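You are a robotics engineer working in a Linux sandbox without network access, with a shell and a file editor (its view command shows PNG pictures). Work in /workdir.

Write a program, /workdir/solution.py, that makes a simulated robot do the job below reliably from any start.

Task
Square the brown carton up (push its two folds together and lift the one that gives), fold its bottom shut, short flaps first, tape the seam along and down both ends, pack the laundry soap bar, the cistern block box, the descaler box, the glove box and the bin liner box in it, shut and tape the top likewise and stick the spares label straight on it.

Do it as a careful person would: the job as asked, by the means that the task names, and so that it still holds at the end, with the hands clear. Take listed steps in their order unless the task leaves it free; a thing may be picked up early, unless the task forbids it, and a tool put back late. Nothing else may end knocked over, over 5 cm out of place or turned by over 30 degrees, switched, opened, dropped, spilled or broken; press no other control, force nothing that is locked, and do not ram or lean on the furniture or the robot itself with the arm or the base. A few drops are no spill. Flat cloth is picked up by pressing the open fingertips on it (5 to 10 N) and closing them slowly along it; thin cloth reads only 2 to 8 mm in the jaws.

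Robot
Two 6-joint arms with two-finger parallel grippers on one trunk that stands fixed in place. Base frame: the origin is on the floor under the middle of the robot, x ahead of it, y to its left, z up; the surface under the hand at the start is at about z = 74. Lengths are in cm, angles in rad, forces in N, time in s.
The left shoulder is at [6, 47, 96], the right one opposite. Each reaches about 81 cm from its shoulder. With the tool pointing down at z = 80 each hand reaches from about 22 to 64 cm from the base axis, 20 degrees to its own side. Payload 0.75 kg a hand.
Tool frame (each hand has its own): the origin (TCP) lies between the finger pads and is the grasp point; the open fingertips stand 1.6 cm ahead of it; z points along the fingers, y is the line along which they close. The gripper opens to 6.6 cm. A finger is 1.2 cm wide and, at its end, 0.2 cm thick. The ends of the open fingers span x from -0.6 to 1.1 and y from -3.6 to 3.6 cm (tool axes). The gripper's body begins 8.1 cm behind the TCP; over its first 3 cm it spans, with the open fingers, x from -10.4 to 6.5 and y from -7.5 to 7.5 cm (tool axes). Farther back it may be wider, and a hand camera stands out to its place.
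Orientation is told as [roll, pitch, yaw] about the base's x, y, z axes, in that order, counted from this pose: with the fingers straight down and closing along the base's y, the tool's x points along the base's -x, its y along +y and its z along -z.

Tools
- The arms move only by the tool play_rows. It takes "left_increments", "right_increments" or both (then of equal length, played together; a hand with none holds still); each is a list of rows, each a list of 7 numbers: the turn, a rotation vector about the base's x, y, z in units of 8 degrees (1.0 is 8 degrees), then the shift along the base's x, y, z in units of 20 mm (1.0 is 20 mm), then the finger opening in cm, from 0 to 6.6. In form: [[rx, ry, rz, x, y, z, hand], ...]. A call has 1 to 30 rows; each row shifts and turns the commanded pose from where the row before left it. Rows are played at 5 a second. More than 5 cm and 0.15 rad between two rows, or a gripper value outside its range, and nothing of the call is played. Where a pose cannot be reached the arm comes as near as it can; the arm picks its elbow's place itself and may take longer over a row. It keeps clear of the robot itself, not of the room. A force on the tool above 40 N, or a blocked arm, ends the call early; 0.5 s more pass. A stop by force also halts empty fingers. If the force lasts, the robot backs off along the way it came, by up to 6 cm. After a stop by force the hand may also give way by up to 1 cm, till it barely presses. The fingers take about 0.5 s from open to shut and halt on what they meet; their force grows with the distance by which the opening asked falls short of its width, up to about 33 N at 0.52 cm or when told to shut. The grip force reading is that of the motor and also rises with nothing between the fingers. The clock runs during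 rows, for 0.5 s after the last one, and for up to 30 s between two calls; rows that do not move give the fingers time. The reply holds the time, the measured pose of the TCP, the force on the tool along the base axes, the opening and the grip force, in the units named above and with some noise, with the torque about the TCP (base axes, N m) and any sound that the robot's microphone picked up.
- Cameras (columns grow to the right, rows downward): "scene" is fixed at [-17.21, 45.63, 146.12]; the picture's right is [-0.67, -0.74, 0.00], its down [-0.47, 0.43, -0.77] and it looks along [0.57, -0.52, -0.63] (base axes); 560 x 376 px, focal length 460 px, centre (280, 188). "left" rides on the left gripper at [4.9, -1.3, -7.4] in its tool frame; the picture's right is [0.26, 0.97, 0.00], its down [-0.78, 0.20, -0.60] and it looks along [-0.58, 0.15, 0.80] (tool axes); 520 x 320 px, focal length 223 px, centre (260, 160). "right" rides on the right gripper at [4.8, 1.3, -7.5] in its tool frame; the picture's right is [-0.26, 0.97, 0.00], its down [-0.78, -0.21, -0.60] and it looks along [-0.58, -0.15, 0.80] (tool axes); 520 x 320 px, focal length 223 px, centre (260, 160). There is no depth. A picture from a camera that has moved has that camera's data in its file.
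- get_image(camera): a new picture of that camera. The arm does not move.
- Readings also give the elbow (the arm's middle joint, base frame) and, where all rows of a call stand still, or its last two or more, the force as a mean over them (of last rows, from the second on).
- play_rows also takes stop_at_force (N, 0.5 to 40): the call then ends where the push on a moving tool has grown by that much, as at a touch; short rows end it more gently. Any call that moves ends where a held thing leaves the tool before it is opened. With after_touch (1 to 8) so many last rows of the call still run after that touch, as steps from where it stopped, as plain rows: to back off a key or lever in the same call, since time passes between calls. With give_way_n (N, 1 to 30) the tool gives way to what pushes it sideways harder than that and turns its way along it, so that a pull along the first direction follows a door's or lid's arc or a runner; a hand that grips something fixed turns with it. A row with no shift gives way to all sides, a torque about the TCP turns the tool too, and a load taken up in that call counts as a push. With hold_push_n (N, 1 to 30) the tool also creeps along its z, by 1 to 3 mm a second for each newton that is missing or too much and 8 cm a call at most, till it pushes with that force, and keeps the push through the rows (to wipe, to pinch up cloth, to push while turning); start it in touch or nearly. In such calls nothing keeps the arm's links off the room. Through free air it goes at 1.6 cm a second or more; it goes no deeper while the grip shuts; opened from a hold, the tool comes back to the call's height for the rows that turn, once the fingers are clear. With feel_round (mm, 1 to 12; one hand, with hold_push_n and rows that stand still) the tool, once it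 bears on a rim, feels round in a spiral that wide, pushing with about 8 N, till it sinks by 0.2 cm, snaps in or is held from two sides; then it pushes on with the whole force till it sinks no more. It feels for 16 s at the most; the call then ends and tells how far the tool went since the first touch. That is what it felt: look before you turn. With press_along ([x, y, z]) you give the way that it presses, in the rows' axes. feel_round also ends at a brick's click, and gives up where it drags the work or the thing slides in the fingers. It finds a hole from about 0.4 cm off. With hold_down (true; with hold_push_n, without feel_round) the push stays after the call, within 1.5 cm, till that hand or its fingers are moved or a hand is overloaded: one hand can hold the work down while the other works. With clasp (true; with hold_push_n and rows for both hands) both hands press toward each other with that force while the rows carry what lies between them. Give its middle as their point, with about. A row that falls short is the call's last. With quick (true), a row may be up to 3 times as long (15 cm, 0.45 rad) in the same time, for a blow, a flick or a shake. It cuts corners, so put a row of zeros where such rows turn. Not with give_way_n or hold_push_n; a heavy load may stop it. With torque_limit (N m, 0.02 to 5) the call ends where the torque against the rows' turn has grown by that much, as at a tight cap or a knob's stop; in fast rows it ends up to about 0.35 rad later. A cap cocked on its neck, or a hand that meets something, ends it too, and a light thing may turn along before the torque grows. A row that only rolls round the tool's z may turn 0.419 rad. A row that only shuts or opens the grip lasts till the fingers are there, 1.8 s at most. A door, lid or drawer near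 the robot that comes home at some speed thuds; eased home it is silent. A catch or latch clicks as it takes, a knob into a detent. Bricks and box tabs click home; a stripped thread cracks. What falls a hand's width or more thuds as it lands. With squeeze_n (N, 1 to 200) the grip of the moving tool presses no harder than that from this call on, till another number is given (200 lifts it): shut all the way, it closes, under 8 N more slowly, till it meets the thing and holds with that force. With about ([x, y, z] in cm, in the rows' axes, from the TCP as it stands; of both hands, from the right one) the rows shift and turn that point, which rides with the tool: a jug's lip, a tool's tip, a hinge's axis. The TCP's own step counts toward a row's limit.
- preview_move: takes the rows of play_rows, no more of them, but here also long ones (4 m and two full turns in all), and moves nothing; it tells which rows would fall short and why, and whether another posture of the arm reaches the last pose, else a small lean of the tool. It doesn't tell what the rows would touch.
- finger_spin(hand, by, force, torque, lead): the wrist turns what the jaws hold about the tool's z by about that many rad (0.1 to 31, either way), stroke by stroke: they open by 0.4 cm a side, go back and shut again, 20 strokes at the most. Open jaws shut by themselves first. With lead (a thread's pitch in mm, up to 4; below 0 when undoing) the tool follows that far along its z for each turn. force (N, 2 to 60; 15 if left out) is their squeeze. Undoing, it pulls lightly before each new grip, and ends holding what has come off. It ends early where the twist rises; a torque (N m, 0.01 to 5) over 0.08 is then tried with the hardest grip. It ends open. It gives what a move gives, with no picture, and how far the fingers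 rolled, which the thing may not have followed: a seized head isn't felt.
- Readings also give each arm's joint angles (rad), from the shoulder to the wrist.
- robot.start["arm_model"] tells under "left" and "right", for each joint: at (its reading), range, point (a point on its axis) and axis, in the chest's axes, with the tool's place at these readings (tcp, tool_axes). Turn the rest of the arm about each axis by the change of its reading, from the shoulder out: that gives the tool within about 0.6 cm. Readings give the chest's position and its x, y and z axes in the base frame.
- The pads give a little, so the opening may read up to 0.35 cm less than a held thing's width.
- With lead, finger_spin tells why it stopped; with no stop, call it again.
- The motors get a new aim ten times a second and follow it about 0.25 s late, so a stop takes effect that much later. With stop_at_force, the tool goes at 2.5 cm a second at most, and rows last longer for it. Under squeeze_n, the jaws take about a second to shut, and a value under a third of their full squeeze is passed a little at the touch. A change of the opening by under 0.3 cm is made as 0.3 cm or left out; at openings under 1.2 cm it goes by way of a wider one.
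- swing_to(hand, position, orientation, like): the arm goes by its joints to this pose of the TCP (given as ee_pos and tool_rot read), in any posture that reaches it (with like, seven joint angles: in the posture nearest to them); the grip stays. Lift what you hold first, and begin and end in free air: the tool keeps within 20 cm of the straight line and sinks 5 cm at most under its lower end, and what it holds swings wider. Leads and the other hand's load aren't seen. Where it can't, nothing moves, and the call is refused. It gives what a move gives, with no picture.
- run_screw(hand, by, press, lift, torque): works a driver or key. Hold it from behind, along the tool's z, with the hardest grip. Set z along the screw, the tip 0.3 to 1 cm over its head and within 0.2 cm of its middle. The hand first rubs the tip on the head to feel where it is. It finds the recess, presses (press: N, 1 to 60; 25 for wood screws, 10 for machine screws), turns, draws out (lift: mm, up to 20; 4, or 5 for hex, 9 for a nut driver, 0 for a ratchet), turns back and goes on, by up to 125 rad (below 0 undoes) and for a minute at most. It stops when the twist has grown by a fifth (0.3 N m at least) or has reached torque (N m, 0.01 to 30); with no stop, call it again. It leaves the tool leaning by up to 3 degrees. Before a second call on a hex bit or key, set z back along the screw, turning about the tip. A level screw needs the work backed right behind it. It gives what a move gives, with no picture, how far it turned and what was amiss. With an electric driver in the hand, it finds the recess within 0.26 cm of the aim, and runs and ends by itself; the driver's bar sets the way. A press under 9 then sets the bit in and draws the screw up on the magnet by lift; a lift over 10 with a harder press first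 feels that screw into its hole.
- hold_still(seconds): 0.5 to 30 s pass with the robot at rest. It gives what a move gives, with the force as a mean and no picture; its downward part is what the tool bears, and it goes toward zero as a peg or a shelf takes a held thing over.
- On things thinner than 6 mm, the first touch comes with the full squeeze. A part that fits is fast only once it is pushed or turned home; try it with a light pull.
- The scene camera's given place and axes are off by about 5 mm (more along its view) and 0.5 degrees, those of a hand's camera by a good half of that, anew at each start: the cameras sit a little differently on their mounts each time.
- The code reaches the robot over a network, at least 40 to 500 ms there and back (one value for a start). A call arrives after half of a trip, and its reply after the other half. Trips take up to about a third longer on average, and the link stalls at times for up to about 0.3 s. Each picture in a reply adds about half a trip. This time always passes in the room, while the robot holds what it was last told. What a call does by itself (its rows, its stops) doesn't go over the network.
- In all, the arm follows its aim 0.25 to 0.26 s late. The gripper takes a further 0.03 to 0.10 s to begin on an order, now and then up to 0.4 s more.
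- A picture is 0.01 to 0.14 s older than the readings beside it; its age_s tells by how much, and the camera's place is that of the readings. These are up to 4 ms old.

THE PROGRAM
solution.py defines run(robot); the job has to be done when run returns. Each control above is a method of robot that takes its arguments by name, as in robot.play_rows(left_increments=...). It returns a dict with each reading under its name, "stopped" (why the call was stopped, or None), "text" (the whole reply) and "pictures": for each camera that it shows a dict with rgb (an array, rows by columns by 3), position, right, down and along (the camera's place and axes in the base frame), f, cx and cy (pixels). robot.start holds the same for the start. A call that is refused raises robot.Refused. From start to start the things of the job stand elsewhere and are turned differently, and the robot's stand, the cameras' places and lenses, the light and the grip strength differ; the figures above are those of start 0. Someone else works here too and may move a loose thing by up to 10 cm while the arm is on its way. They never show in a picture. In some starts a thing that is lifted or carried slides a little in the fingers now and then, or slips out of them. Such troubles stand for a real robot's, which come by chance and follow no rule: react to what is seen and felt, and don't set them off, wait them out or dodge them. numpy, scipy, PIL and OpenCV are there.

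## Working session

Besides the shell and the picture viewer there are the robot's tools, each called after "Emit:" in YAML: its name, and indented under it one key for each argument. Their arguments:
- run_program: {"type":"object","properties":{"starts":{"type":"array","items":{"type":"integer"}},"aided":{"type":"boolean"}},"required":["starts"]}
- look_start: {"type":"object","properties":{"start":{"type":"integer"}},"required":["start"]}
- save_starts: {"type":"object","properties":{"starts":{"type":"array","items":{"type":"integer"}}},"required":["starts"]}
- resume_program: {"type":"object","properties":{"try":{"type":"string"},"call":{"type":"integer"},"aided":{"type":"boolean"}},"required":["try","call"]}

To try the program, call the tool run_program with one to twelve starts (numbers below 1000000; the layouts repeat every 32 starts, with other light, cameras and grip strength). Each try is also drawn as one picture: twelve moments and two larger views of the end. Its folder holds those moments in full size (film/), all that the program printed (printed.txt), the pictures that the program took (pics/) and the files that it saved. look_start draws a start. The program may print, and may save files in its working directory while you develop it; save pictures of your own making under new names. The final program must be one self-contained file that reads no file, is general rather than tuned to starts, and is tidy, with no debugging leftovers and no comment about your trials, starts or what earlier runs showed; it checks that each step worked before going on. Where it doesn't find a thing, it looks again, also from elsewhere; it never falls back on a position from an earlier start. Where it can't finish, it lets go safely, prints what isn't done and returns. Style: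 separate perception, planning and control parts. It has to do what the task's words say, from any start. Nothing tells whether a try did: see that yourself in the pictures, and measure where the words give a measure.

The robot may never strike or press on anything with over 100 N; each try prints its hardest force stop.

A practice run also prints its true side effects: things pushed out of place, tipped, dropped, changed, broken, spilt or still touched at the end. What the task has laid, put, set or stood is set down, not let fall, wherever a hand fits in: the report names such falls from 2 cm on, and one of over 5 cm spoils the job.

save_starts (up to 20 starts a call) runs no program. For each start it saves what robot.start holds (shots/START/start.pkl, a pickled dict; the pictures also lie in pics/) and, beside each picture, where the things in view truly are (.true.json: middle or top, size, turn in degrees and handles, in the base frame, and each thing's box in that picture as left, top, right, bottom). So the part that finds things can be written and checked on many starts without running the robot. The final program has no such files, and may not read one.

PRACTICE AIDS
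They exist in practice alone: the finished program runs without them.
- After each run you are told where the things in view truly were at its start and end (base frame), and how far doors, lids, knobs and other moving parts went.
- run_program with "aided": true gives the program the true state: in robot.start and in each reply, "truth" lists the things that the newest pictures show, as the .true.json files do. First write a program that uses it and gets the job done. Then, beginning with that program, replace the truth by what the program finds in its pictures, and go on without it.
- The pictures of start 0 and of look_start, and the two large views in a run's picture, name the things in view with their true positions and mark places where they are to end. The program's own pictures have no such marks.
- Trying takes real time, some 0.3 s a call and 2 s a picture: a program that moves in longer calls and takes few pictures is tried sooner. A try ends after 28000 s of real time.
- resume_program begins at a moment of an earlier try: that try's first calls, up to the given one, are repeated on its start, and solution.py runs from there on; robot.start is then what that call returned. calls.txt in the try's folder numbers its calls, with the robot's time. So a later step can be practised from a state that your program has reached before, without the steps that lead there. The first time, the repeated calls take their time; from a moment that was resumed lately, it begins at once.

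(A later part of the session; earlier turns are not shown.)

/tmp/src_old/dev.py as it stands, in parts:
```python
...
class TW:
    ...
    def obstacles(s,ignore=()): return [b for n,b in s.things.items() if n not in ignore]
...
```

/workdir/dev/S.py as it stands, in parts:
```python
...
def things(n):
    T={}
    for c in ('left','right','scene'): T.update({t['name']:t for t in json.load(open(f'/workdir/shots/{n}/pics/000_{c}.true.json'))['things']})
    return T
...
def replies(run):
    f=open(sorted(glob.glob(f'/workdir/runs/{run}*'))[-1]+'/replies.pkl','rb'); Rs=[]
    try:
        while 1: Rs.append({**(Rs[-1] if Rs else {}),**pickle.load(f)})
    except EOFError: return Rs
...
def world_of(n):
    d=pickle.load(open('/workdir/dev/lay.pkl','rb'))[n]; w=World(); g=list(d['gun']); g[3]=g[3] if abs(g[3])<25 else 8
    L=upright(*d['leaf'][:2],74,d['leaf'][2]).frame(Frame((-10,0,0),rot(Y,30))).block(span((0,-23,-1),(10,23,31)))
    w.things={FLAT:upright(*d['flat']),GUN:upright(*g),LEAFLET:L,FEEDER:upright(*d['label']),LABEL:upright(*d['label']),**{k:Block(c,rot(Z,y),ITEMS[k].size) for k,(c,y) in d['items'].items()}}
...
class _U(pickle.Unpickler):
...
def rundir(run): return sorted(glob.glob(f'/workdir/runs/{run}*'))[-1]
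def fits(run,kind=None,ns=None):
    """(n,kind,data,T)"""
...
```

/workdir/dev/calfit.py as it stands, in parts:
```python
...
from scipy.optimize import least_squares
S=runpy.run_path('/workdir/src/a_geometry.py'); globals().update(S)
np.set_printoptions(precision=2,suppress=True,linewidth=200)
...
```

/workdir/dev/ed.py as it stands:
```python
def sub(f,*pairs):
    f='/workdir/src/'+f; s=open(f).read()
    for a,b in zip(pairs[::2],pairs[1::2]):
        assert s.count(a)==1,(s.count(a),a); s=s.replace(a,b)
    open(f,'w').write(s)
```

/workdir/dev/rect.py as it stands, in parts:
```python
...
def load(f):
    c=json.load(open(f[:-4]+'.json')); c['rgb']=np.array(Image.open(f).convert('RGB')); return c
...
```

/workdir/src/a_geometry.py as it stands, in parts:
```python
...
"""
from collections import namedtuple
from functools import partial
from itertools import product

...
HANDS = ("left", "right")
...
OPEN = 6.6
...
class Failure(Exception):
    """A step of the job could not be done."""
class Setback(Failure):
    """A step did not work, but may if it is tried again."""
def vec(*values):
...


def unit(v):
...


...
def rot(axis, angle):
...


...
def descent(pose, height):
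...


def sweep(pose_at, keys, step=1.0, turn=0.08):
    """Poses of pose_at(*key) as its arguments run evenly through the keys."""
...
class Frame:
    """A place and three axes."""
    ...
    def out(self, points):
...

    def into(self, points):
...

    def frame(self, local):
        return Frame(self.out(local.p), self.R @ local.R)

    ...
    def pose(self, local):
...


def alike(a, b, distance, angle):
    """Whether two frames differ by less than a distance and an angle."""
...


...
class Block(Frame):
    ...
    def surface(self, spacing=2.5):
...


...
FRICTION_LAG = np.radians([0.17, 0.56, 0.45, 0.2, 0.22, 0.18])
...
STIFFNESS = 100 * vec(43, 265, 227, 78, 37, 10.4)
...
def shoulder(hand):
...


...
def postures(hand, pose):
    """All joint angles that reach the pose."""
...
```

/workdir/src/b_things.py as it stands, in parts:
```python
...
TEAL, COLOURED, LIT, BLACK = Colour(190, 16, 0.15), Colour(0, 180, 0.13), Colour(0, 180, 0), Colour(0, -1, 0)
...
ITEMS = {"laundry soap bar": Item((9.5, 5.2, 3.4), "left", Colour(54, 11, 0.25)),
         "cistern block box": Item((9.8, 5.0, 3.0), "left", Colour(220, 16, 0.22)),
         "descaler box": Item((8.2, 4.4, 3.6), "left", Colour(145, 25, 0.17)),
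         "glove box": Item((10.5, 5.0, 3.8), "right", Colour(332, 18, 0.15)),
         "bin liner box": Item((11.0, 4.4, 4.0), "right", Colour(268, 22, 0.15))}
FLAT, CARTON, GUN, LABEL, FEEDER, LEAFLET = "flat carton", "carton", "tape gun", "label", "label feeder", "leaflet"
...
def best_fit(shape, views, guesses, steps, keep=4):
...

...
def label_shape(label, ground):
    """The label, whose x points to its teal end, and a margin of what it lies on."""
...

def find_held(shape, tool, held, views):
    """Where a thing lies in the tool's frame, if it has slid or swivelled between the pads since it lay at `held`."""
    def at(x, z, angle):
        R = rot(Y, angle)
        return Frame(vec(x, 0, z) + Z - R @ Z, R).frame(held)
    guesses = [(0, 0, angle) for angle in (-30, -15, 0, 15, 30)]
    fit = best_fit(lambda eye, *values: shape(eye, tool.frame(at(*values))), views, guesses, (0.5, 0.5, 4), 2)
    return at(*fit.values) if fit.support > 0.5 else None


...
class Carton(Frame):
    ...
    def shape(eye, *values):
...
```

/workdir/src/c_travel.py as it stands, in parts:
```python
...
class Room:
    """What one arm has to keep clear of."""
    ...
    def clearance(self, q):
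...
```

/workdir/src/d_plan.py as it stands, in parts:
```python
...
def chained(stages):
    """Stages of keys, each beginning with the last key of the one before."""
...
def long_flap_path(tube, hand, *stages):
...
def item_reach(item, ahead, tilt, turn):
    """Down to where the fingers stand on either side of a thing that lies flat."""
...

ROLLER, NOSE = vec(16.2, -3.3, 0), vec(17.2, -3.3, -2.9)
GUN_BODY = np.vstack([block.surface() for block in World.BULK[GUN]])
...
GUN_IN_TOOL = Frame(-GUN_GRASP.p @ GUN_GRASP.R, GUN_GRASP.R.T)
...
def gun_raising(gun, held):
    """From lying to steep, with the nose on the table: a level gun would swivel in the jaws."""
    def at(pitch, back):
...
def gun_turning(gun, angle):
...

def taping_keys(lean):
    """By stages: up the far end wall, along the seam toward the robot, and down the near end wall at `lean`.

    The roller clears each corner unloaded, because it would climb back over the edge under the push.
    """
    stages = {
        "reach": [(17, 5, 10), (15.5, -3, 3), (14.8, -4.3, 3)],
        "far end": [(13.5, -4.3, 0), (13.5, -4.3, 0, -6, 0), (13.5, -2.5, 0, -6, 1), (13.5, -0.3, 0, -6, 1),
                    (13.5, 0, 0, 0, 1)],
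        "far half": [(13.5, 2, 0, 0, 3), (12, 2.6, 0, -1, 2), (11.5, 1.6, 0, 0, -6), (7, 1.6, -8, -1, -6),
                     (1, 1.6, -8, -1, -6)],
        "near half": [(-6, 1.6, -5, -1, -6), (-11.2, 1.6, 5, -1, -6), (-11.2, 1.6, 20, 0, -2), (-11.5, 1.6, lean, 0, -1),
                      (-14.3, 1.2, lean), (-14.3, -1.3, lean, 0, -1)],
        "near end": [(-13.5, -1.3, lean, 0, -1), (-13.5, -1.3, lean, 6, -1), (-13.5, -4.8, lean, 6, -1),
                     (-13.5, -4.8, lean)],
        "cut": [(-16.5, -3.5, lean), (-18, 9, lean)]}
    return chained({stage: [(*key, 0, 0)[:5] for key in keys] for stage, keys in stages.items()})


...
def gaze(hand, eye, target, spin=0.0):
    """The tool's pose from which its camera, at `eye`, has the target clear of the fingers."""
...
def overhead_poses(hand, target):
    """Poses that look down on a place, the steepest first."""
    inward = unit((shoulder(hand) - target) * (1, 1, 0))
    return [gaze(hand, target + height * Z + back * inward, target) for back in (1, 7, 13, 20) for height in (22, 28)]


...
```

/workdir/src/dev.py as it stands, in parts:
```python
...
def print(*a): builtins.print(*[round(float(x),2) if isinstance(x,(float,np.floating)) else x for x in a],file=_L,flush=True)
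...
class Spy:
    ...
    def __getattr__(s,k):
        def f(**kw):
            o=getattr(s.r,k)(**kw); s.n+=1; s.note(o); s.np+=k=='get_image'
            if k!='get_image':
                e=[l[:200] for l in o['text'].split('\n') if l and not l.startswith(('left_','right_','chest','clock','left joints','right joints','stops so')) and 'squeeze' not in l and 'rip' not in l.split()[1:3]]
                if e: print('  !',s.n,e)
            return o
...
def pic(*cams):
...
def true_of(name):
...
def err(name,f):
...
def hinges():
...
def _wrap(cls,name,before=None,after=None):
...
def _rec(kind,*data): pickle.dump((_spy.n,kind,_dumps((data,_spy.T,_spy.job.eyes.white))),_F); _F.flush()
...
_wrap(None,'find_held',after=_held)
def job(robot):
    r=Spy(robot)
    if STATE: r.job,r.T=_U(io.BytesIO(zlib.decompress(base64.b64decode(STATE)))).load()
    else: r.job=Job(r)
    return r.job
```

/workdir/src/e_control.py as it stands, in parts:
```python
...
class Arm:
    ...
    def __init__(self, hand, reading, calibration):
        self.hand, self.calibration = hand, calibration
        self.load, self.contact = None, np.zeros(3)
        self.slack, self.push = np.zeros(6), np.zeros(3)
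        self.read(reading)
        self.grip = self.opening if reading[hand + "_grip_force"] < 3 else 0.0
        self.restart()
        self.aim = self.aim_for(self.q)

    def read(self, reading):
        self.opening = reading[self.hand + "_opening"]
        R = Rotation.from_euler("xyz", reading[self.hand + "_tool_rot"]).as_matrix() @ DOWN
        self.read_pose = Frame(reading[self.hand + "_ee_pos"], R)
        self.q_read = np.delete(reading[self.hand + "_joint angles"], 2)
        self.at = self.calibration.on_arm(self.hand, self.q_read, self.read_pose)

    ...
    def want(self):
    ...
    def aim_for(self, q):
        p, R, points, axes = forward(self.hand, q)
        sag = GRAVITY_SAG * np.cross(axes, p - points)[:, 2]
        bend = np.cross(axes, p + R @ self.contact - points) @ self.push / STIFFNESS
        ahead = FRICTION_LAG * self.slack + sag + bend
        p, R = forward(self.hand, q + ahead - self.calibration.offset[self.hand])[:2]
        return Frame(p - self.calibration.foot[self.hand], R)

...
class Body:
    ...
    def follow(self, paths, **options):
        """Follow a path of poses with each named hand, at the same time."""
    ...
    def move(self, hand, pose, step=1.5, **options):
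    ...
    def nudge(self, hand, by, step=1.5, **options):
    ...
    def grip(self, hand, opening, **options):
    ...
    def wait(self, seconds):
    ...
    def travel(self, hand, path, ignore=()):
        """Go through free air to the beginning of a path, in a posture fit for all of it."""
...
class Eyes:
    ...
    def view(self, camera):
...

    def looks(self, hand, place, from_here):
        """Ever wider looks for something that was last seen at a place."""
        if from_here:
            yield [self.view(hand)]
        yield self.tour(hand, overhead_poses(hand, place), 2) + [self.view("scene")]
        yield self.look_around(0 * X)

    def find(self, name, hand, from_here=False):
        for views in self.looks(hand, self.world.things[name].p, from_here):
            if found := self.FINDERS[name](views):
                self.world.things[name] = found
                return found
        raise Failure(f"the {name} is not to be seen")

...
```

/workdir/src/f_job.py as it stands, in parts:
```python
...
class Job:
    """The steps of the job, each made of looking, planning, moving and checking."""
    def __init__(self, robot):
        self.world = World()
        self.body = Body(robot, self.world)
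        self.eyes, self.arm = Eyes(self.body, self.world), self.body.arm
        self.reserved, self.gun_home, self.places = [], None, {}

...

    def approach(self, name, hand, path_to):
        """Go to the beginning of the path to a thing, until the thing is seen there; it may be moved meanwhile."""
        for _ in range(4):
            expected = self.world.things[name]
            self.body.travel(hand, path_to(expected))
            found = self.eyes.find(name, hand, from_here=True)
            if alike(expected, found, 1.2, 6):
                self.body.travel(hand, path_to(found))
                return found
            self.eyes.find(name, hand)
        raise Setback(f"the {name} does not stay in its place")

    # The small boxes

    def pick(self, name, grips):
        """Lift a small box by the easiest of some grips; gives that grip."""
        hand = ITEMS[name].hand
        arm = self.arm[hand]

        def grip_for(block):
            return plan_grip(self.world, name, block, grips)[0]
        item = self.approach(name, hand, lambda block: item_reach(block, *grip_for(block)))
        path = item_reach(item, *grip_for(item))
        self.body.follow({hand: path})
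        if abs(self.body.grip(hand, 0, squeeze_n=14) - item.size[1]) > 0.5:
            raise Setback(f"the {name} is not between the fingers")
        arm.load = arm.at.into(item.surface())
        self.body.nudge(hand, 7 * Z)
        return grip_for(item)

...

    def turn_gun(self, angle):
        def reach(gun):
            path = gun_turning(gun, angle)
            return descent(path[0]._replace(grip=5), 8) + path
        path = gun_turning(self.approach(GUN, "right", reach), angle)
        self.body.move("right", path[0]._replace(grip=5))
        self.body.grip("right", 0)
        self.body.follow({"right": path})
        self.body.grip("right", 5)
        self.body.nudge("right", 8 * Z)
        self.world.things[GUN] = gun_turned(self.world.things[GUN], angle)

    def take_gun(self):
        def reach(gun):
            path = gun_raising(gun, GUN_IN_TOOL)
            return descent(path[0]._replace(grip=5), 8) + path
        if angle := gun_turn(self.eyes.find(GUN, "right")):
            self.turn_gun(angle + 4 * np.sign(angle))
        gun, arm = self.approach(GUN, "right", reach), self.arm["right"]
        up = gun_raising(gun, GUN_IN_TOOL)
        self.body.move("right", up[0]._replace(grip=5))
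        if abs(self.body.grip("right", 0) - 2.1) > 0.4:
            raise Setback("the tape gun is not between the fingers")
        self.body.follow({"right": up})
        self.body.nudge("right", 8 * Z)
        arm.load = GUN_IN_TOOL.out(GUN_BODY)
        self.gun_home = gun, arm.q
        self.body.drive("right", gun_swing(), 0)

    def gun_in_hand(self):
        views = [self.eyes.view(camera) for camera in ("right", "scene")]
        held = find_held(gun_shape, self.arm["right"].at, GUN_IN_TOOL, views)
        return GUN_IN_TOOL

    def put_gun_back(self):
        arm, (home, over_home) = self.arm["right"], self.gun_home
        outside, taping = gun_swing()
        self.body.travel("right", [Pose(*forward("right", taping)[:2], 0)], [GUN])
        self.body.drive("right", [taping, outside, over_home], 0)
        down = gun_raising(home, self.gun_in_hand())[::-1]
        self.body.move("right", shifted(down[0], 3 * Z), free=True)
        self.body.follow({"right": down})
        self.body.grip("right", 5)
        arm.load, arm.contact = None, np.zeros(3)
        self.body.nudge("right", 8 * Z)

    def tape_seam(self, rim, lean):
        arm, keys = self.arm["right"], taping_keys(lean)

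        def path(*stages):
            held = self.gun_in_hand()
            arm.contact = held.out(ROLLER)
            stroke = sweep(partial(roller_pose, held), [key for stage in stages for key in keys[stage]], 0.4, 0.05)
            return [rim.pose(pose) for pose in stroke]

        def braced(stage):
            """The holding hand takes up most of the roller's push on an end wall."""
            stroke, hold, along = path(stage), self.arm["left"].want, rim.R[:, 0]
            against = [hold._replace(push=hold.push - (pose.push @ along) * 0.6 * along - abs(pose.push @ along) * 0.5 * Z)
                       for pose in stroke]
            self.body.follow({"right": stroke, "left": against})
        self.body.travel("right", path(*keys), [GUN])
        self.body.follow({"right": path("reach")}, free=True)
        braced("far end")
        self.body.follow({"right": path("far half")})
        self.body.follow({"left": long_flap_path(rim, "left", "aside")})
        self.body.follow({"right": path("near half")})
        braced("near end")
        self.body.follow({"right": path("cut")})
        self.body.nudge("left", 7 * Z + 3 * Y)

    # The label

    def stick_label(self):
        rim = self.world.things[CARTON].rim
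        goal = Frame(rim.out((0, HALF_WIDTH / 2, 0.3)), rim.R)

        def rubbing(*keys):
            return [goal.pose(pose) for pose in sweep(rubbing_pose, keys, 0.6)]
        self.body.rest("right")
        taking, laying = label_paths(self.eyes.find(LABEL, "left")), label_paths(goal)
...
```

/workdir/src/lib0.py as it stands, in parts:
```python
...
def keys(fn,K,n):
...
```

View /workdir/v/a.png

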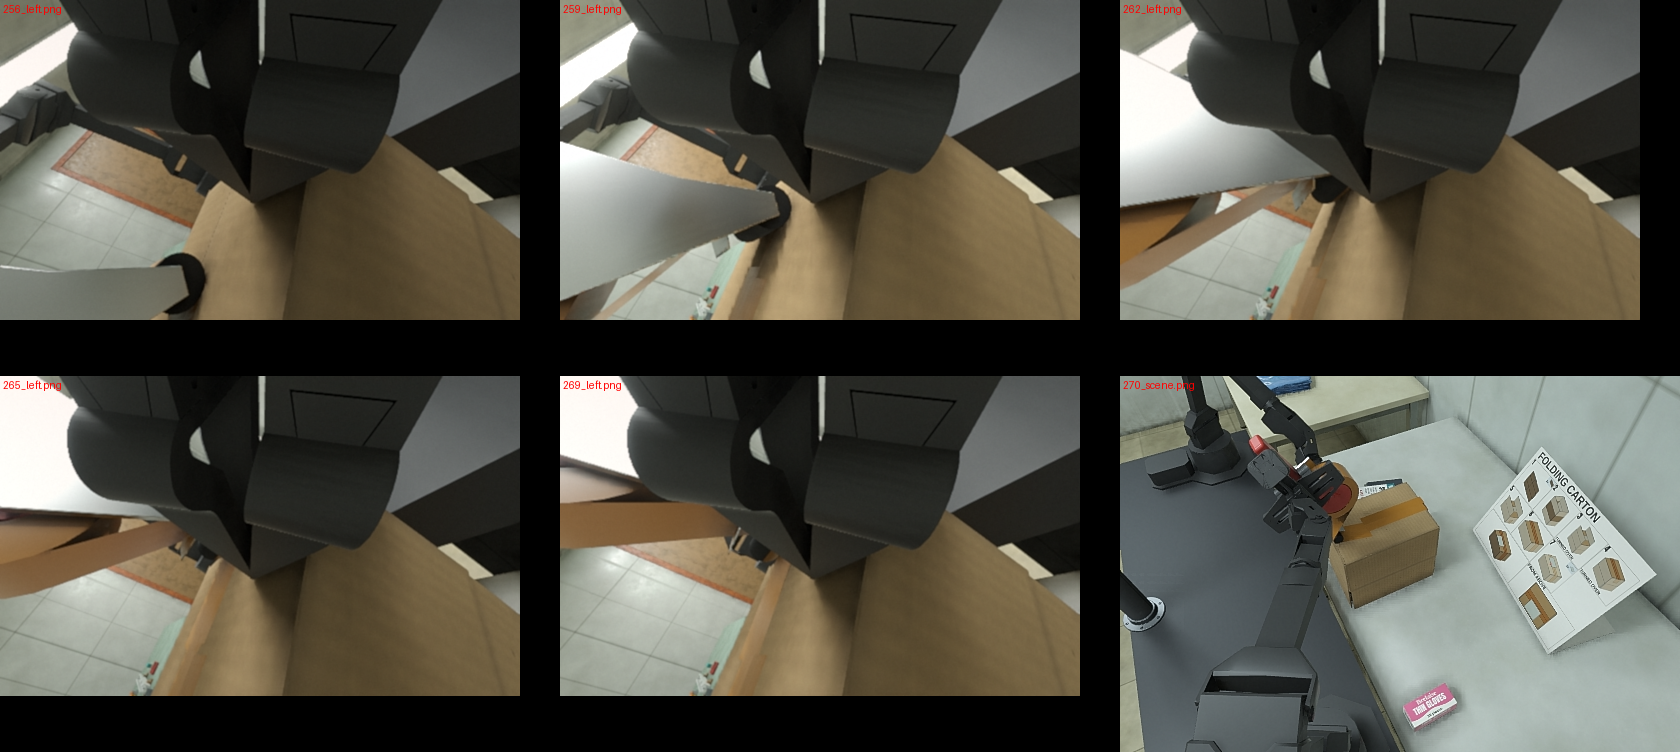

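```bash
cd /workdir; PYTHONPATH=dev python3 - <<'E'
from ed import sub
sub('e_control.py','''        self.load, self.contact = None, np.zeros(3)
        self.slack''','''        self.bear()
        self.slack''','''    def read(self, reading):
        self.opening''','''    def bear(self, load=None, weight=0.0, contact=np.zeros(3)):
        """Note what the hand holds: its points and the one that it pushes with, in the tool's frame, and its weight."""
        self.load, self.weight, self.contact = load, weight, contact

    def read(self, reading):
        self.opening''','''        bend = np.cross(axes, p + R @ self.contact - points) @ self.push / STIFFNESS
        ahead = FRICTION_LAG * self.slack + sag + bend
''','''        torque = np.cross(axes, p + R @ self.contact - points) @ self.push
        if self.weight:
            torque += np.cross(axes, p + R @ self.load.mean(0) - points)[:, 2] * self.weight
        ahead = FRICTION_LAG * self.slack + sag + torque / STIFFNESS
''')
sub('d_plan.py','''(11.5, 1.6, 0, 0, -6), (7, 1.6, -8, -1, -6),
                     (1, 1.6, -8, -1, -6)],
        "near half": [(-6, 1.6, -5, -1, -6), (-11.2, 1.6, 5, -1, -6),''','''(11.5, 1.6, 0, 0, -8), (7, 1.6, -8, -1, -8),
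                     (1, 1.6, -8, -1, -8)],
        "near half": [(-6, 1.6, -5, -1, -8), (-11.2, 1.6, 5, -1, -8),''')
E
dev/b 092 204 <<'E'
def run(robot):
    J=job(robot); B=J.body; arm=J.arm['right']; rim=J.world.things[CARTON].rim; keys=taping_keys(78); held=GUN_IN_TOOL; J.arm['left'].weight=0; arm.bear(arm.load,4,held.out(ROLLER))
    def path(*st): return [rim.pose(p) for p in sweep(partial(roller_pose,held),[k for s in st for k in keys[s]],0.4,0.05)]
    def rep(s): print(s,rim.into(arm.at.out(arm.contact)).round(1),rim.into(Frame(*arm.want[:2]).out(arm.contact))[::2].round(1),B.reply['right_contact_force'],B.heard); B.heard=''
    def braced(stage):
        stroke, hold, along = path(stage), J.arm["left"].want, rim.R[:, 0]
        B.follow({"right": stroke, "left": [hold._replace(push=hold.push - (pose.push @ along) * 0.6 * along - abs(pose.push @ along) * 0.5 * Z) for pose in stroke]}); rep(stage)
    B.travel('right',path(*keys),[GUN]); rep('t'); B.follow({'right':path('reach')},free=True); rep('r'); braced('far end'); B.follow({'right':path('far half')}); rep('fh')
    B.follow({"left": long_flap_path(rim, "left", "aside")})
    P=path('near half')
    for k in range(0,len(P),15):
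        B.follow({'right':P[k:k+15]}); rep(k)
    braced('near end'); pic('scene'); B.follow({'right':path('cut')}); rep('cut')
    pic('scene'); print(hinges())
E
```

```text
(no output)
```

Emit:
resume_program:
  try: "092_start10"
  call: 204
  aided: true

```text
start 10: the program ran to its end; ended at 611 s after 19 calls; force stops 0; side effects: sp carton front bottom is still touched; sp gun is still touched; picture: runs/094_start10/film.png
truly, at the start (base frame, cm): brown carton middle [38.3, -12.6, 74.2], turned -81.0 degrees; laundry soap bar middle [36.8, 33.6, 75.7], turned 66.0 degrees; brown carton inside top [33.6, -13.3, 82.8], turned -81.0 degrees; cistern block box middle [28.8, 13.2, 75.5], turned -10.0 degrees; descaler box middle [25.2, 26.7, 75.8], turned -92.0 degrees; glove box middle [28.2, -46.0, 75.9], turned 1.0 degrees; bin liner box middle [47.2, -48.7, 76.0], turned 1.0 degrees; spares label middle [44.1, 13.5, 81.5], turned -108.0 degrees; brown carton back bottom flap middle [31.3, -30.8, 75.2], turned to 0.0 degrees (shut 90.0, open 0.0); brown carton back wall middle [40.9, -29.3, 75.2], turned to 178.0 degrees (shut 90.0, open 0.0); brown carton front bottom flap middle [28.7, -14.0, 74.2], turned to 0.0 degrees (shut 90.0, open 0.0); brown carton left bottom flap middle [28.6, -10.5, 74.9], turned to 0.0 degrees (shut 90.0, open 0.0); brown carton left wall middle [37.7, -9.1, 74.9], turned to 2.0 degrees (shut 90.0, open 0.0); brown carton back top flap middle [50.4, -27.9, 75.2], turned to 0.0 degrees (shut 90.0, open 0.0); brown carton front top flap middle [47.8, -11.1, 74.2], turned to 0.0 degrees (shut 90.0, open 0.0); brown carton left top flap middle [46.9, -7.7, 74.9], turned to 0.0 degrees (shut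 90.0, open 0.0)
truly, at the end (base frame, cm): laundry soap bar middle [36.8, 33.6, 75.7], turned 66.0 degrees; brown carton inside top [36.5, -5.9, 92.6], turned -176.0 degrees; cistern block box middle [28.8, 13.2, 75.5], turned -10.0 degrees; descaler box middle [25.2, 26.7, 75.8], turned -92.0 degrees; glove box middle [28.2, -46.1, 75.9], turned 1.0 degrees; bin liner box middle [38.3, -72.0, 76.0], turned -8.0 degrees; spares label middle [44.1, 13.5, 81.5], turned -108.0 degrees; brown carton right bottom flap middle [28.3, -6.6, 92.8], turned to 90.0 degrees (shut 90.0, open 0.0); red tape gun middle [5.0, -7.8, 110.8], turned 0.0 degrees; brown carton front bottom flap middle [36.2, -1.5, 93.2], turned to 90.3 degrees (shut 90.0, open 0.0); brown carton right wall middle [24.0, -6.7, 87.9], turned to 87.9 degrees (shut 90.0, open 0.0); brown carton back bottom flap middle [36.2, -10.3, 93.2], turned to 90.2 degrees (shut 90.0, open 0.0); brown carton left bottom flap middle [44.0, -5.2, 92.8], turned to 90.0 degrees (shut 90.0, open 0.0); brown carton right top flap middle [24.0, -6.7, 78.7], turned to -0.0 degrees (shut 90.0, open 0.0); brown carton back wall middle [36.5, -14.6, 87.9], turned to 92.1 degrees (shut 90.0, open 0.0); brown carton back top flap middle [36.5, -14.5, 78.3], turned to 0.3 degrees (shut 90.0, open 0.0)
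truly, parts that move: brown carton back bottom flap turns from 90 (shut) to 0 (open) degrees: 0 at the start, 0 to 90.3 on the way, 90.2 at the end; brown carton back wall turns from 90 (shut) to 0 (open) degrees: 178 at the start, 92.1 to 178 on the way, 92.1 at the end; brown carton front bottom flap turns from 90 (shut) to 0 (open) degrees: 0 at the start, 0 to 90.3 on the way, 90.3 at the end; brown carton left bottom flap turns from 90 (shut) to 0 (open) degrees: 0 at the start, 0 to 90 on the way, 90 at the end; brown carton left wall turns from 90 (shut) to 0 (open) degrees: 2 at the start, 2 to 2 on the way, 2 at the end; brown carton back top flap turns from 90 (shut) to 0 (open) degrees: 0 at the start, 0 to 0.6 on the way, 0.3 at the end; brown carton front top flap turns from 90 (shut) to 0 (open) degrees: 0 at the start, 0 to 0 on the way, 0 at the end; brown carton left top flap turns from 90 (shut) to 0 (open) degrees: 0 at the start, 0 to 0 on the way, 0 at the end
```

```bash
cd /workdir; dev/l
```

```text
/workdir/runs/094_start10 223 611.2 s get_image
t [17.1  0.1  5.5] [17.  5.] [-13.5, -7.1, -8.7] 
r [14.5 -0.1 -5.5] [14.8 -4.3] [16.4, 7.0, -5.3] 
far end [13.8  0.1  0.4] [13.5  0. ] [9.5, 4.8, -5.7] rip, rip
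  ! 209 ['heard: rip, rip, rip']
fh [0.6 0.1 2. ] [1.  1.6] [8.9, 4.8, 3.0] riprip, rip, rip
  ! 211 ['heard: rip, rip, rip']
0 [-4.2  0.2  1.9] [-3.9  1.6] [8.4, 3.3, 3.3] rip, rip, rip
15 [-8.5  0.1  1.9] [-8.1  1.6] [6.5, 4.3, 0.6] rip, rip
30 [-11.8   0.2   1.9] [-11.2   1.6] [5.8, 4.7, 0.1] rip
45 [-11.7   0.4   2.3] [-11.2   1.6] [5.0, 7.3, -2.9] 
60 [-11.8   0.5   2.6] [-11.3   1.6] [2.6, 7.3, -4.4] 
75 [-11.7   0.3   2.5] [-11.4   1.6] [1.1, -0.2, 0.1] 
90 [-12.4   0.2   2.5] [-12.2   1.5] [2.1, -5.5, -1.3] 
105 [-14.6   0.2  -0.2] [-14.3  -1.3] [-0.4, 0.9, 0.7] 
near end [-13.4   0.2  -3.4] [-13.5  -4.8] [0.1, 0.2, 1.3] rip, rip
  ! 222 ['heard: snap']
cut [-18.    0.2  10.4] [-18.   9.] [-0.9, 2.0, -9.2] snap
bb90 fb90 lb90 rb90 lw88
```

```bash
cd /workdir; PYTHONPATH=dev python3 - <<'E'
from ed import sub
import re
s=open('src/f_job.py').read()
a=s.index('    def tape_seam'); b=s.index('    # The label')
s=s[:a]+'''    def tape_seam(self, rim, lean):
        """Tape that is being stuck down is heard to rip off the roll. A strip with a gap is laid anew, pressing harder."""
        aside = long_flap_path(rim, "left", "aside")
        for deeper in (0, 0.4, 0.8):
            keys = taping_keys(lean, deeper)
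            self.check_gun()
            self.body.travel("right", taping_path(rim, self.gun_held, sum(keys.values(), [])), [GUN])
            self.roll(rim, keys["reach"])
            if self.roll(rim, keys["far end"]) < 1 or self.roll(rim, keys["far half"]) < 3:
                self.body.nudge("right", 10 * Z + 3 * X)
                continue
            if aside:
                self.body.follow({"left": aside})
                aside = None
            rips = {stage: self.roll(rim, keys[stage]) for stage in ("near half", "corner", "near end", "cut")}
            if rips["near half"] >= 4 and rips["corner"] >= 0 and rips["near end"] >= 1:
                self.body.nudge("left", 7 * Z + 3 * Y)
                return
        raise Failure("the tape does not stick")

    def roll(self, rim, keys):
        """Take the gun through some keys; gives the number of rips heard, or -1 if the tape only snapped.

        The holding hand takes up most of the roller's push on an end wall.
        """
        stroke, hold, along = taping_path(rim, self.gun_held, keys), self.arm["left"].want, rim.R[:, 0]
        paths, pushes = {"right": stroke}, [pose.push @ along for pose in stroke]
        if np.abs(pushes).max() > 3:
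            paths["left"] = [hold._replace(push=hold.push - 0.6 * push * along - 0.5 * abs(push) * Z) for push in pushes]
        self.body.heard = ""
        self.body.follow(paths, free=abs(keys[-1][0]) > 14)
        return self.body.heard.split("snap")[0].count("rip") or -("snap" in self.body.heard)

'''+s[b:]
open('src/f_job.py','w').write(s)
sub('f_job.py','''    def gun_in_hand(self):
        views = [self.eyes.view(camera) for camera in ("right", "scene")]
        held = find_held(gun_shape, self.arm["right"].at, GUN_IN_TOOL, views)
        return GUN_IN_TOOL
''','''    def check_gun(self):
        """See that the gun is still in the hand, and whether it has slid there."""
        arm = self.arm["right"]
        if abs(arm.opening - 2.2) > 0.5:
            raise Setback("the tape gun has slipped out of the fingers")
        seen = find_held(gun_shape, arm.at, self.gun_held, [self.eyes.view(camera) for camera in ("right", "scene")])
        if seen and np.linalg.norm(seen.out(ROLLER) - self.gun_held.out(ROLLER)) > 1.6:
            self.gun_held = seen
        arm.bear(self.gun_held.out(GUN_BODY), GUN_WEIGHT, self.gun_held.out(ROLLER))
''','''        down = gun_raising(home, self.gun_in_hand())[::-1]
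''','''        self.check_gun()
        down = gun_raising(home, self.gun_held)[::-1]
''','''        arm.load, arm.contact = None, np.zeros(3)
''','''        arm.bear()
''','''        self.body.follow({"right": up})
        self.body.nudge("right", 8 * Z)
        arm.load = GUN_IN_TOOL.out(GUN_BODY)
        self.gun_home = gun, arm.q
''','''        self.body.follow({"right": up})
        arm.bear(GUN_IN_TOOL.out(GUN_BODY), GUN_WEIGHT)
        self.body.nudge("right", 8 * Z)
        self.gun_home, self.gun_held = (gun, arm.q), GUN_IN_TOOL
''','self.reserved, self.gun_home, self.places = [], None, {}','self.reserved, self.places, self.gun_home, self.gun_held = [], {}, None, None')
s=open('src/d_plan.py').read()
a=s.index('def taping_keys'); b=s.index('# ====',a)
s=s[:a]+'''def taping_keys(lean, deeper):
    """By stages: up the far end wall, along the seam toward the robot, and down the near end wall at `lean`.

    The roller clears each corner unloaded, because it would climb back over the edge under the push.
    """
    end, top = 13.5 - deeper, 1.6 - deeper
    stages = {
        "reach": [(17, 5, 10), (15.5, -3, 3), (14.8, -4.3, 3)],
        "far end": [(end, -4.3, 0), (end, -4.3, 0, -6, 0), (end, -2.5, 0, -6, 1), (end, -0.3, 0, -6, 1), (13.5, 0, 0, 0, 1)],
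        "far half": [(13.5, 2, 0, 0, 3), (12, 2.6, 0, -1, 2), (11.5, top, 0, 0, -8), (7, top, -8, -1, -8),
                     (1, top, -8, -1, -8)],
        "near half": [(-6, top, -5, -1, -9), (-11.2, top, 5, -1, -9)],
        "corner": [(-11.2, top, 20, 0, -2), (-11.5, top, lean, 0, -1), (-14.3, 1.2, lean), (-14.3, -1.3, lean)],
        "near end": [(-end, -1.3, lean, 0, -1), (-end, -1.3, lean, 5, -1), (-end, -4.3, lean, 5, -1), (-13.5, -4.3, lean)],
        "cut": [(-16.5, -3.5, lean), (-18, 9, lean)]}
    return chained({stage: [(*key, 0, 0)[:5] for key in keys] for stage, keys in stages.items()})


def taping_path(rim, held, keys):
    return [rim.pose(pose) for pose in sweep(partial(roller_pose, held), keys, 0.4, 0.05)]


'''+s[b:]
open('src/d_plan.py','w').write(s)
sub('d_plan.py','ROLLER, NOSE = vec(16.2, -3.3, 0), vec(17.2, -3.3, -2.9)','ROLLER, NOSE, GUN_WEIGHT = vec(16.2, -3.3, 0), vec(17.2, -3.3, -2.9), 3.5',
'''    """Poses that look down on a place, the steepest first."""
    inward = unit((shoulder(hand) - target) * (1, 1, 0))
    return [gaze(hand, target + height * Z + back * inward, target) for back in (1, 7, 13, 20) for height in (22, 28)]''',
'''    """Poses that look down on a place from either side, the steepest first."""
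    inward = unit((shoulder(hand) - target) * (1, 1, 0))
    return [gaze(hand, target + 22 * Z + back * rot(Z, aside) @ inward, target) for back in (10, 16, 22) for aside in (45, -45)]''')
sub('dev.py','''    if STATE: r.job,r.T=_U(io.BytesIO(zlib.decompress(base64.b64decode(STATE)))).load()
    else: r.job=Job(r)
''','''    r.job=N=Job(r)
    if STATE:
        r.job,r.T=_U(io.BytesIO(zlib.decompress(base64.b64decode(STATE)))).load(); O=r.job
        for o,n in ((O,N),(O.body,N.body),(O.eyes,N.eyes),(O.world,N.world),*((O.arm[h],N.arm[h]) for h in HANDS)): o.__dict__={**n.__dict__,**o.__dict__}
''',"and 'rip' not in l.split()[1:3]]","and set(l.replace(',','').split())-{'heard:','rip','snap'}]","def job(robot):","_wrap(Job,'roll',after=lambda o,s,rim,k:print('   r',_spy.n,k[-1][0],o,'snap'*s.body.heard.count('snap'),rim.into(s.arm['right'].at.out(s.arm['right'].contact)).round(1)))\ndef job(robot):")
E
export OMP_NUM_THREADS=1 OPENBLAS_NUM_THREADS=1; python3 - <<'E'
exec(open('/workdir/dev/S.py').read())
for n in range(32):
    w=world_of(n); o=[]
    for k in (*ITEMS,GUN,FLAT,LABEL):
        h=ITEMS[k].hand if k in ITEMS else 'left' if k==LABEL else 'right'; R=Room(h,w.obstacles(),None,OPEN,None)
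        ok=''.join(str(i) for i,p in enumerate(overhead_poses(h,w.things[k].p)) if any(R.clearance(q)>2 for q in postures(h,p)))
        if ok[:2]!='01': o.append(k[:4]+':'+ok)
    if o: print(n,o)
E
dev/go 092 295 5 10
```

```text
0 ['labe:2345']
11 ['desc:145']
12 ['labe:02345']
13 ['labe:245']
15 ['labe:245']
16 ['labe:245']
19 ['labe:02345']
29 ['labe:45']
31 ['labe:2345']
```

Emit:
resume_program:
  try: "092_start10"
  call: 295
  aided: true

```text
start 10: the program ran to its end; ended at 808 s after 20 calls; force stops 1, the hardest at 40 N; side effects: sp soap is still touched; picture: runs/095_start10/film.png
truly, at the start (base frame, cm): brown carton middle [38.3, -12.6, 74.2], turned -81.0 degrees; laundry soap bar middle [36.8, 33.6, 75.7], turned 66.0 degrees; brown carton inside top [33.6, -13.3, 82.8], turned -81.0 degrees; cistern block box middle [28.8, 13.2, 75.5], turned -10.0 degrees; descaler box middle [25.2, 26.7, 75.8], turned -92.0 degrees; glove box middle [28.2, -46.0, 75.9], turned 1.0 degrees; bin liner box middle [47.2, -48.7, 76.0], turned 1.0 degrees; spares label middle [44.1, 13.5, 81.5], turned -108.0 degrees; brown carton back bottom flap middle [31.3, -30.8, 75.2], turned to 0.0 degrees (shut 90.0, open 0.0); brown carton back wall middle [40.9, -29.3, 75.2], turned to 178.0 degrees (shut 90.0, open 0.0); brown carton front bottom flap middle [28.7, -14.0, 74.2], turned to 0.0 degrees (shut 90.0, open 0.0); brown carton left bottom flap middle [28.6, -10.5, 74.9], turned to 0.0 degrees (shut 90.0, open 0.0); brown carton left wall middle [37.7, -9.1, 74.9], turned to 2.0 degrees (shut 90.0, open 0.0); brown carton back top flap middle [50.4, -27.9, 75.2], turned to 0.0 degrees (shut 90.0, open 0.0); brown carton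 front top flap middle [47.8, -11.1, 74.2], turned to 0.0 degrees (shut 90.0, open 0.0); brown carton left top flap middle [46.9, -7.7, 74.9], turned to 0.0 degrees (shut 90.0, open 0.0)
truly, at the end (base frame, cm): brown carton middle [33.3, 1.7, 79.5], turned -3.0 degrees; laundry soap bar middle [37.1, 28.2, 76.4], turned 65.0 degrees; descaler box middle [25.2, 26.7, 75.8], turned -92.0 degrees; glove box middle [28.2, -46.1, 75.9], turned 1.0 degrees; bin liner box middle [38.3, -72.0, 76.0], turned -8.0 degrees; spares label middle [44.1, 13.5, 81.5], turned -108.0 degrees; label feeder middle [46.5, 12.7, 77.7], turned -108.0 degrees; brown carton front top flap middle [33.3, 1.6, 89.1], turned to 1.2 degrees (shut 90.0, open 0.0); brown carton back top flap middle [32.9, -15.7, 89.1], turned to -1.3 degrees (shut 90.0, open 0.0); brown carton front bottom flap middle [33.1, -2.6, 74.2], turned to 90.1 degrees (shut 90.0, open 0.0); red tape gun middle [44.6, -60.4, 76.9], turned 3.0 degrees; brown carton right bottom flap middle [41.0, -7.6, 74.6], turned to 89.9 degrees (shut 90.0, open 0.0); brown carton back wall middle [32.9, -15.6, 79.5], turned to 92.1 degrees (shut 90.0, open 0.0); brown carton left bottom flap middle [25.3, -6.4, 74.6], turned to 89.9 degrees (shut 90.0, open 0.0); brown carton right wall middle [45.3, -7.7, 79.5], turned to 87.9 degrees (shut 90.0, open 0.0); brown carton left wall middle [20.9, -6.3, 79.5], turned to 87.9 degrees (shut 90.0, open 0.0)
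truly, parts that move: brown carton back bottom flap turns from 90 (shut) to 0 (open) degrees: 0 at the start, 0 to 90.3 on the way, 90.1 at the end; brown carton back wall turns from 90 (shut) to 0 (open) degrees: 178 at the start, 92.1 to 178 on the way, 92.1 at the end; brown carton front bottom flap turns from 90 (shut) to 0 (open) degrees: 0 at the start, 0 to 90.1 on the way, 90.1 at the end; brown carton left bottom flap turns from 90 (shut) to 0 (open) degrees: 0 at the start, 0 to 90 on the way, 89.9 at the end; brown carton left wall turns from 90 (shut) to 0 (open) degrees: 2 at the start, 2 to 87.9 on the way, 87.9 at the end; brown carton back top flap turns from 90 (shut) to 0 (open) degrees: 0 at the start, -1.3 to 0.8 on the way, -1.3 at the end; brown carton front top flap turns from 90 (shut) to 0 (open) degrees: 0 at the start, 0 to 1.2 on the way, 1.2 at the end; brown carton left top flap turns from 90 (shut) to 0 (open) degrees: 0 at the start, 0 to 0.3 on the way, 0.3 at the end
```

```bash
cd /workdir; dev/l
```

```text
/workdir/runs/095_start10 315 807.8 s play_rows
295 pack laundry
   c 304 5 (32.7 -6.6 -3) sh2 [0 0 0 3] e[-0.4  0.3 -0. ] y-3.0 bb90 fb90 lb90 rb90 lw88
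  ! 315 ['stopped in row 6 (left hand): the force on the tool passed its limit at 40 N (the readings are from after the stop); the commanded pose is now the measured one']
EXC Setback('a move ended early (stopped in row 6 (left hand): the force on the tool passed its limit at 40 N (the readings are from after the stop); the commanded pose is now the measured one)') [('r
```

```bash
cd /workdir; dev/r 095 304 315 left; export OMP_NUM_THREADS=1; python3 - <<'E'
exec(open('/workdir/dev/S.py').read())
f=open(rundir('095')+'/replies.pkl','rb')
for n in range(295,316):
    o=pickle.load(f)
    for t in o.get('truth') or []:
        if 'soap' in t['name']: print(n,o.get('clock'),t['centre'],t['yaw'])
for n,k,(V,o),T in fits('095','laundry'): print(n,len(V),o.p,o.yaw)
E
cat runs/095*/printed.txt | tail -5
```

```text
305 play_ 790.7 l[ 29.3  17.6 105.2] F[ 6 -4  3] o6.57 
306 play_ 794.2 l[33.4 30.4 90.5] F[2 0 4] o6.57 
308 play_ 796.9 l[36.3 39.7 89.3] F[-6  1 -2] o6.57 
311 play_ 801.1 l[35.5 36.9 85.3] F[1 0 3] o6.57 
312 play_ 804.6 l[36.7 30.9 83.9] F[ 1 -1  3] o6.57 
314 play_ 805.8 l[36.6 30.8 83.9] F[ 2 -2  0] o6.57 
315 play_ 807.8 l[37.3 30.  79.3] F[ 3 -3  3] o6.57 
295 775.6 [36.8, 33.6, 75.7] 66.0
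296 778.2 [36.8, 33.6, 75.7] 66.0
297 None [36.8, 33.6, 75.7] 66.0
298 780.9 [36.8, 33.6, 75.7] 66.0
299 None [36.8, 33.6, 75.7] 66.0
300 783.7 [36.8, 33.6, 75.7] 66.0
301 None [36.8, 33.6, 75.7] 66.0
302 786.3 [36.8, 33.6, 75.7] 66.0
303 None [36.8, 33.6, 75.7] 66.0
304 None [36.8, 33.6, 75.7] 66.0
305 790.7 [36.8, 33.6, 75.7] 66.0
306 794.2 [36.8, 33.6, 75.7] 66.0
307 None [36.8, 33.6, 75.7] 66.0
308 796.9 [36.8, 33.6, 75.7] 66.0
309 None [36.8, 33.6, 75.7] 66.0
310 None [36.8, 33.6, 75.7] 66.0
311 801.1 [36.8, 33.6, 75.7] 66.0
312 804.6 [36.8, 33.6, 75.7] 66.0
313 None [36.8, 33.6, 75.7] 66.0
314 805.8 [36.8, 33.6, 75.7] 66.0
315 807.8 [37.1, 28.2, 76.4] 65.0
310 3 [36.78 33.62 75.7 ] 65.94066022965114
313 1 [36.52 33.65 75.7 ] 66.87846211813213
```

```bash
cd /workdir; dev/b 095 315 <<'E'
def run(robot):
    J=job(robot)
    def s(): t=_spy.T['laundry soap bar']; print(J.body.reply.get('clock'),t['centre'],t['yaw'],t['tilt'],J.arm['left'].at.p)
    pic('left','scene'); s()
    for k in range(2): J.body.wait(0.5); s()
    J.body.nudge('left',7*Z); s(); pic('left')
E
```

```text
no state
```

Emit:
resume_program:
  try: "095_start10"
  call: 315
  aided: true

```text
start 10: the program ran to its end; ended at 812 s after 6 calls; force stops 1, the hardest at 40 N; side effects: none; picture: runs/096_start10/film.png
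truly, at the start (base frame, cm): brown carton middle [38.3, -12.6, 74.2], turned -81.0 degrees; laundry soap bar middle [36.8, 33.6, 75.7], turned 66.0 degrees; brown carton inside top [33.6, -13.3, 82.8], turned -81.0 degrees; cistern block box middle [28.8, 13.2, 75.5], turned -10.0 degrees; descaler box middle [25.2, 26.7, 75.8], turned -92.0 degrees; glove box middle [28.2, -46.0, 75.9], turned 1.0 degrees; bin liner box middle [47.2, -48.7, 76.0], turned 1.0 degrees; spares label middle [44.1, 13.5, 81.5], turned -108.0 degrees; brown carton back bottom flap middle [31.3, -30.8, 75.2], turned to 0.0 degrees (shut 90.0, open 0.0); brown carton back wall middle [40.9, -29.3, 75.2], turned to 178.0 degrees (shut 90.0, open 0.0); brown carton front bottom flap middle [28.7, -14.0, 74.2], turned to 0.0 degrees (shut 90.0, open 0.0); brown carton left bottom flap middle [28.6, -10.5, 74.9], turned to 0.0 degrees (shut 90.0, open 0.0); brown carton left wall middle [37.7, -9.1, 74.9], turned to 2.0 degrees (shut 90.0, open 0.0); brown carton back top flap middle [50.4, -27.9, 75.2], turned to 0.0 degrees (shut 90.0, open 0.0); brown carton front top flap middle [47.8, -11.1, 74.2], turned to 0.0 degrees (shut 90.0, open 0.0); brown carton left top flap middle [46.9, -7.7, 74.9], turned to 0.0 degrees (shut 90.0, open 0.0)
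truly, at the end (base frame, cm): brown carton middle [33.3, 1.7, 79.5], turned -3.0 degrees; laundry soap bar middle [36.7, 28.4, 75.7], turned 65.0 degrees; descaler box middle [25.2, 26.7, 75.8], turned -92.0 degrees; glove box middle [28.2, -46.1, 75.9], turned 1.0 degrees; bin liner box middle [38.3, -72.0, 76.0], turned -8.0 degrees; spares label middle [44.1, 13.5, 81.5], turned -108.0 degrees; label feeder middle [46.5, 12.7, 77.7], turned -108.0 degrees; brown carton front top flap middle [33.3, 1.6, 89.1], turned to 1.2 degrees (shut 90.0, open 0.0); brown carton back top flap middle [32.9, -15.7, 89.1], turned to -1.3 degrees (shut 90.0, open 0.0); red tape gun middle [44.6, -60.4, 76.9], turned 3.0 degrees; brown carton front bottom flap middle [33.1, -2.6, 74.2], turned to 90.1 degrees (shut 90.0, open 0.0); brown carton back wall middle [32.9, -15.6, 79.5], turned to 92.1 degrees (shut 90.0, open 0.0); brown carton right top flap middle [45.3, -7.6, 88.7], turned to -0.0 degrees (shut 90.0, open 0.0); brown carton right wall middle [45.3, -7.7, 79.5], turned to 87.9 degrees (shut 90.0, open 0.0); brown carton right bottom flap middle [41.0, -7.6, 74.6], turned to 89.9 degrees (shut 90.0, open 0.0); brown carton left top flap middle [21.0, -6.3, 88.7], turned to 0.3 degrees (shut 90.0, open 0.0)
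truly, parts that move: brown carton back bottom flap turns from 90 (shut) to 0 (open) degrees: 0 at the start, 0 to 0 on the way, 0 at the end; brown carton back wall turns from 90 (shut) to 0 (open) degrees: 178 at the start, 92.1 to 178 on the way, 92.1 at the end; brown carton front bottom flap turns from 90 (shut) to 0 (open) degrees: 0 at the start, 0 to 90.1 on the way, 90.1 at the end; brown carton left bottom flap turns from 90 (shut) to 0 (open) degrees: 0 at the start, 0 to 89.9 on the way, 89.9 at the end; brown carton left wall turns from 90 (shut) to 0 (open) degrees: 2 at the start, 2 to 87.9 on the way, 87.9 at the end; brown carton back top flap turns from 90 (shut) to 0 (open) degrees: 0 at the start, -1.3 to 0 on the way, -1.3 at the end; brown carton front top flap turns from 90 (shut) to 0 (open) degrees: 0 at the start, 0 to 1.2 on the way, 1.2 at the end; brown carton left top flap turns from 90 (shut) to 0 (open) degrees: 0 at the start, 0 to 0.3 on the way, 0.3 at the end
```

```bash
cd /workdir; dev/l; dev/v 3 0.9
```

```text
/workdir/runs/096_start10 321 811.7 s get_image
807.8 [37.1, 28.2, 76.4] 65.0 17 [37.27 30.06 79.31]
809.0 [37.1, 28.2, 76.4] 65.0 17 [37.27 30.06 79.31]
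810.0 [37.1, 28.2, 76.4] 65.0 17 [37.27 30.06 79.31]
811.6 [36.7, 28.4, 75.7] 65.0 0 [36.85 30.29 86.01]
/workdir/runs/096_start10 3
```

View /workdir/v/a.png

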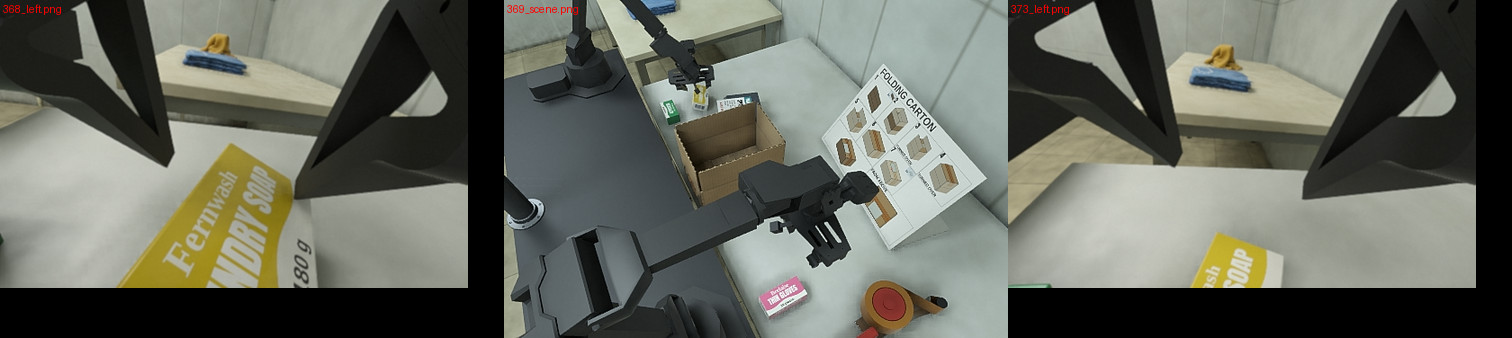

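```bash
cd /workdir; PYTHONPATH=dev python3 - <<'E'
from ed import sub
sub('a_geometry.py','from collections import namedtuple\n','from collections import namedtuple\nfrom copy import copy\n',
'''    def frame(self, local):''','''    def moved(self, x, y, yaw):
        other = copy(self)
        other.p, other.R = self.p + (x, y, 0), rot(Z, yaw) @ self.R
        return other

    def frame(self, local):''')
sub('b_things.py','''def find_held(''','''SHAPES = {GUN: gun_shape, LABEL: lambda eye, label: label_shape(label, BLACK),
          **{name: partial(item_shape, item) for name, item in ITEMS.items()}}


def find_near(shape, frame, views):
    """Where exactly a thing lies, if it still lies about at a frame."""
    fit = best_fit(lambda eye, *values: shape(eye, frame.moved(*values)), views, [(0, 0, 0)], (0.8, 0.8, 4))
    found = frame.moved(*fit.values)
    return found if fit.support > 0.5 and alike(frame, found, 1.3, 7) else None


def find_held(''')
sub('e_control.py','''    def looks(self, hand, place, from_here):
        """Ever wider looks for something that was last seen at a place."""
        if from_here:
            yield [self.view(hand)]
''','''    def glance(self, name, hand):
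        """Where a thing is, if the hand's camera sees it from here about where it was."""
        return find_near(SHAPES[name], self.world.things[name], [self.view(hand)])

    def looks(self, hand, place):
        """Ever wider looks for something that was last seen at a place."""
''','''    def find(self, name, hand, from_here=False):
        for views in self.looks(hand, self.world.things[name].p, from_here):''','''    def find(self, name, hand):
        for views in self.looks(hand, self.world.things[name].p):''')
s=open('src/f_job.py').read()
a=s.index('    def approach'); b=s.index('    # The small boxes')
s=s[:a]+'''    def approach(self, name, hand, reach, onward=lambda frame: []):
        """Put the open fingers round a thing, looking at it before and after the last stretch: it may be moved meanwhile.

        reach(frame) is that stretch, onward(frame) the path that is to follow.
        """
        for _ in range(5):
            self.body.travel(hand, reach(self.world.things[name]) + onward(self.world.things[name]))
            if found := self.eyes.glance(name, hand):
                self.world.things[name], path = found, reach(found)
                if self.body.follow({hand: path}, stop_at_force=16) and self.eyes.glance(name, hand):
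                    return found
                self.body.move(hand, path[0])
            self.eyes.find(name, hand)
        raise Failure(f"the fingers do not get round the {name}")

'''+s[b:]
open('src/f_job.py','w').write(s)
sub('f_job.py','''        path = item_reach(item, *grip_for(item))
        self.body.follow({hand: path})
''','','''        arm.load = arm.at.into(item.surface())''','''        arm.bear(arm.at.into(item.surface()))''',
'''        self.eyes.find(name, hand, from_here=True)
''','''        self.world.things[name] = self.eyes.glance(name, hand) or self.eyes.find(name, hand)
''','''        def reach(gun):
            path = gun_turning(gun, angle)
            return descent(path[0]._replace(grip=5), 8) + path
        path = gun_turning(self.approach(GUN, "right", reach), angle)
        self.body.move("right", path[0]._replace(grip=5))
        self.body.grip("right", 0)
        self.body.follow({"right": path})
''','''        self.move_gun(lambda gun: gun_turning(gun, angle))
''','''    def turn_gun(self''','''    def move_gun(self, path_of):
        """Grip the gun and follow a path, which depends on where it lies."""
        gun = self.approach(GUN, "right", lambda gun: descent(path_of(gun)[0]._replace(grip=5), 8), path_of)
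        if abs(self.body.grip("right", 0) - 2.1) > 0.4:
            raise Setback("the tape gun is not between the fingers")
        self.body.follow({"right": path_of(gun)})

    def turn_gun(self''','''        def reach(gun):
            path = gun_raising(gun, GUN_IN_TOOL)
            return descent(path[0]._replace(grip=5), 8) + path
''','','''        gun, arm = self.approach(GUN, "right", reach), self.arm["right"]
        up = gun_raising(gun, GUN_IN_TOOL)
        self.body.move("right", up[0]._replace(grip=5))
        if abs(self.body.grip("right", 0) - 2.1) > 0.4:
            raise Setback("the tape gun is not between the fingers")
        self.body.follow({"right": up})
''','''        self.move_gun(lambda gun: gun_raising(gun, GUN_IN_TOOL))
        gun, arm = self.world.things[GUN], self.arm["right"]
''')
sub('dev.py',"def job(robot):","""def _near(o,shape,frame,views):
    n=next((k for k,f in SHAPES.items() if f is shape),'?'); _rec('near '+n,views,o,frame); t=true_of(n)
    if o is None or t is not None and not alike(Frame((*o.p[:2],t.p[2]),o.R),t,.7,3) or VERB: print('   g',_spy.n,n[:7],err(n,frame),'->',o and err(n,o))
_wrap(None,'find_near',after=_near)
def job(robot):""")
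E
dev/go 092 295 5 10
```

```text
(no output)
```

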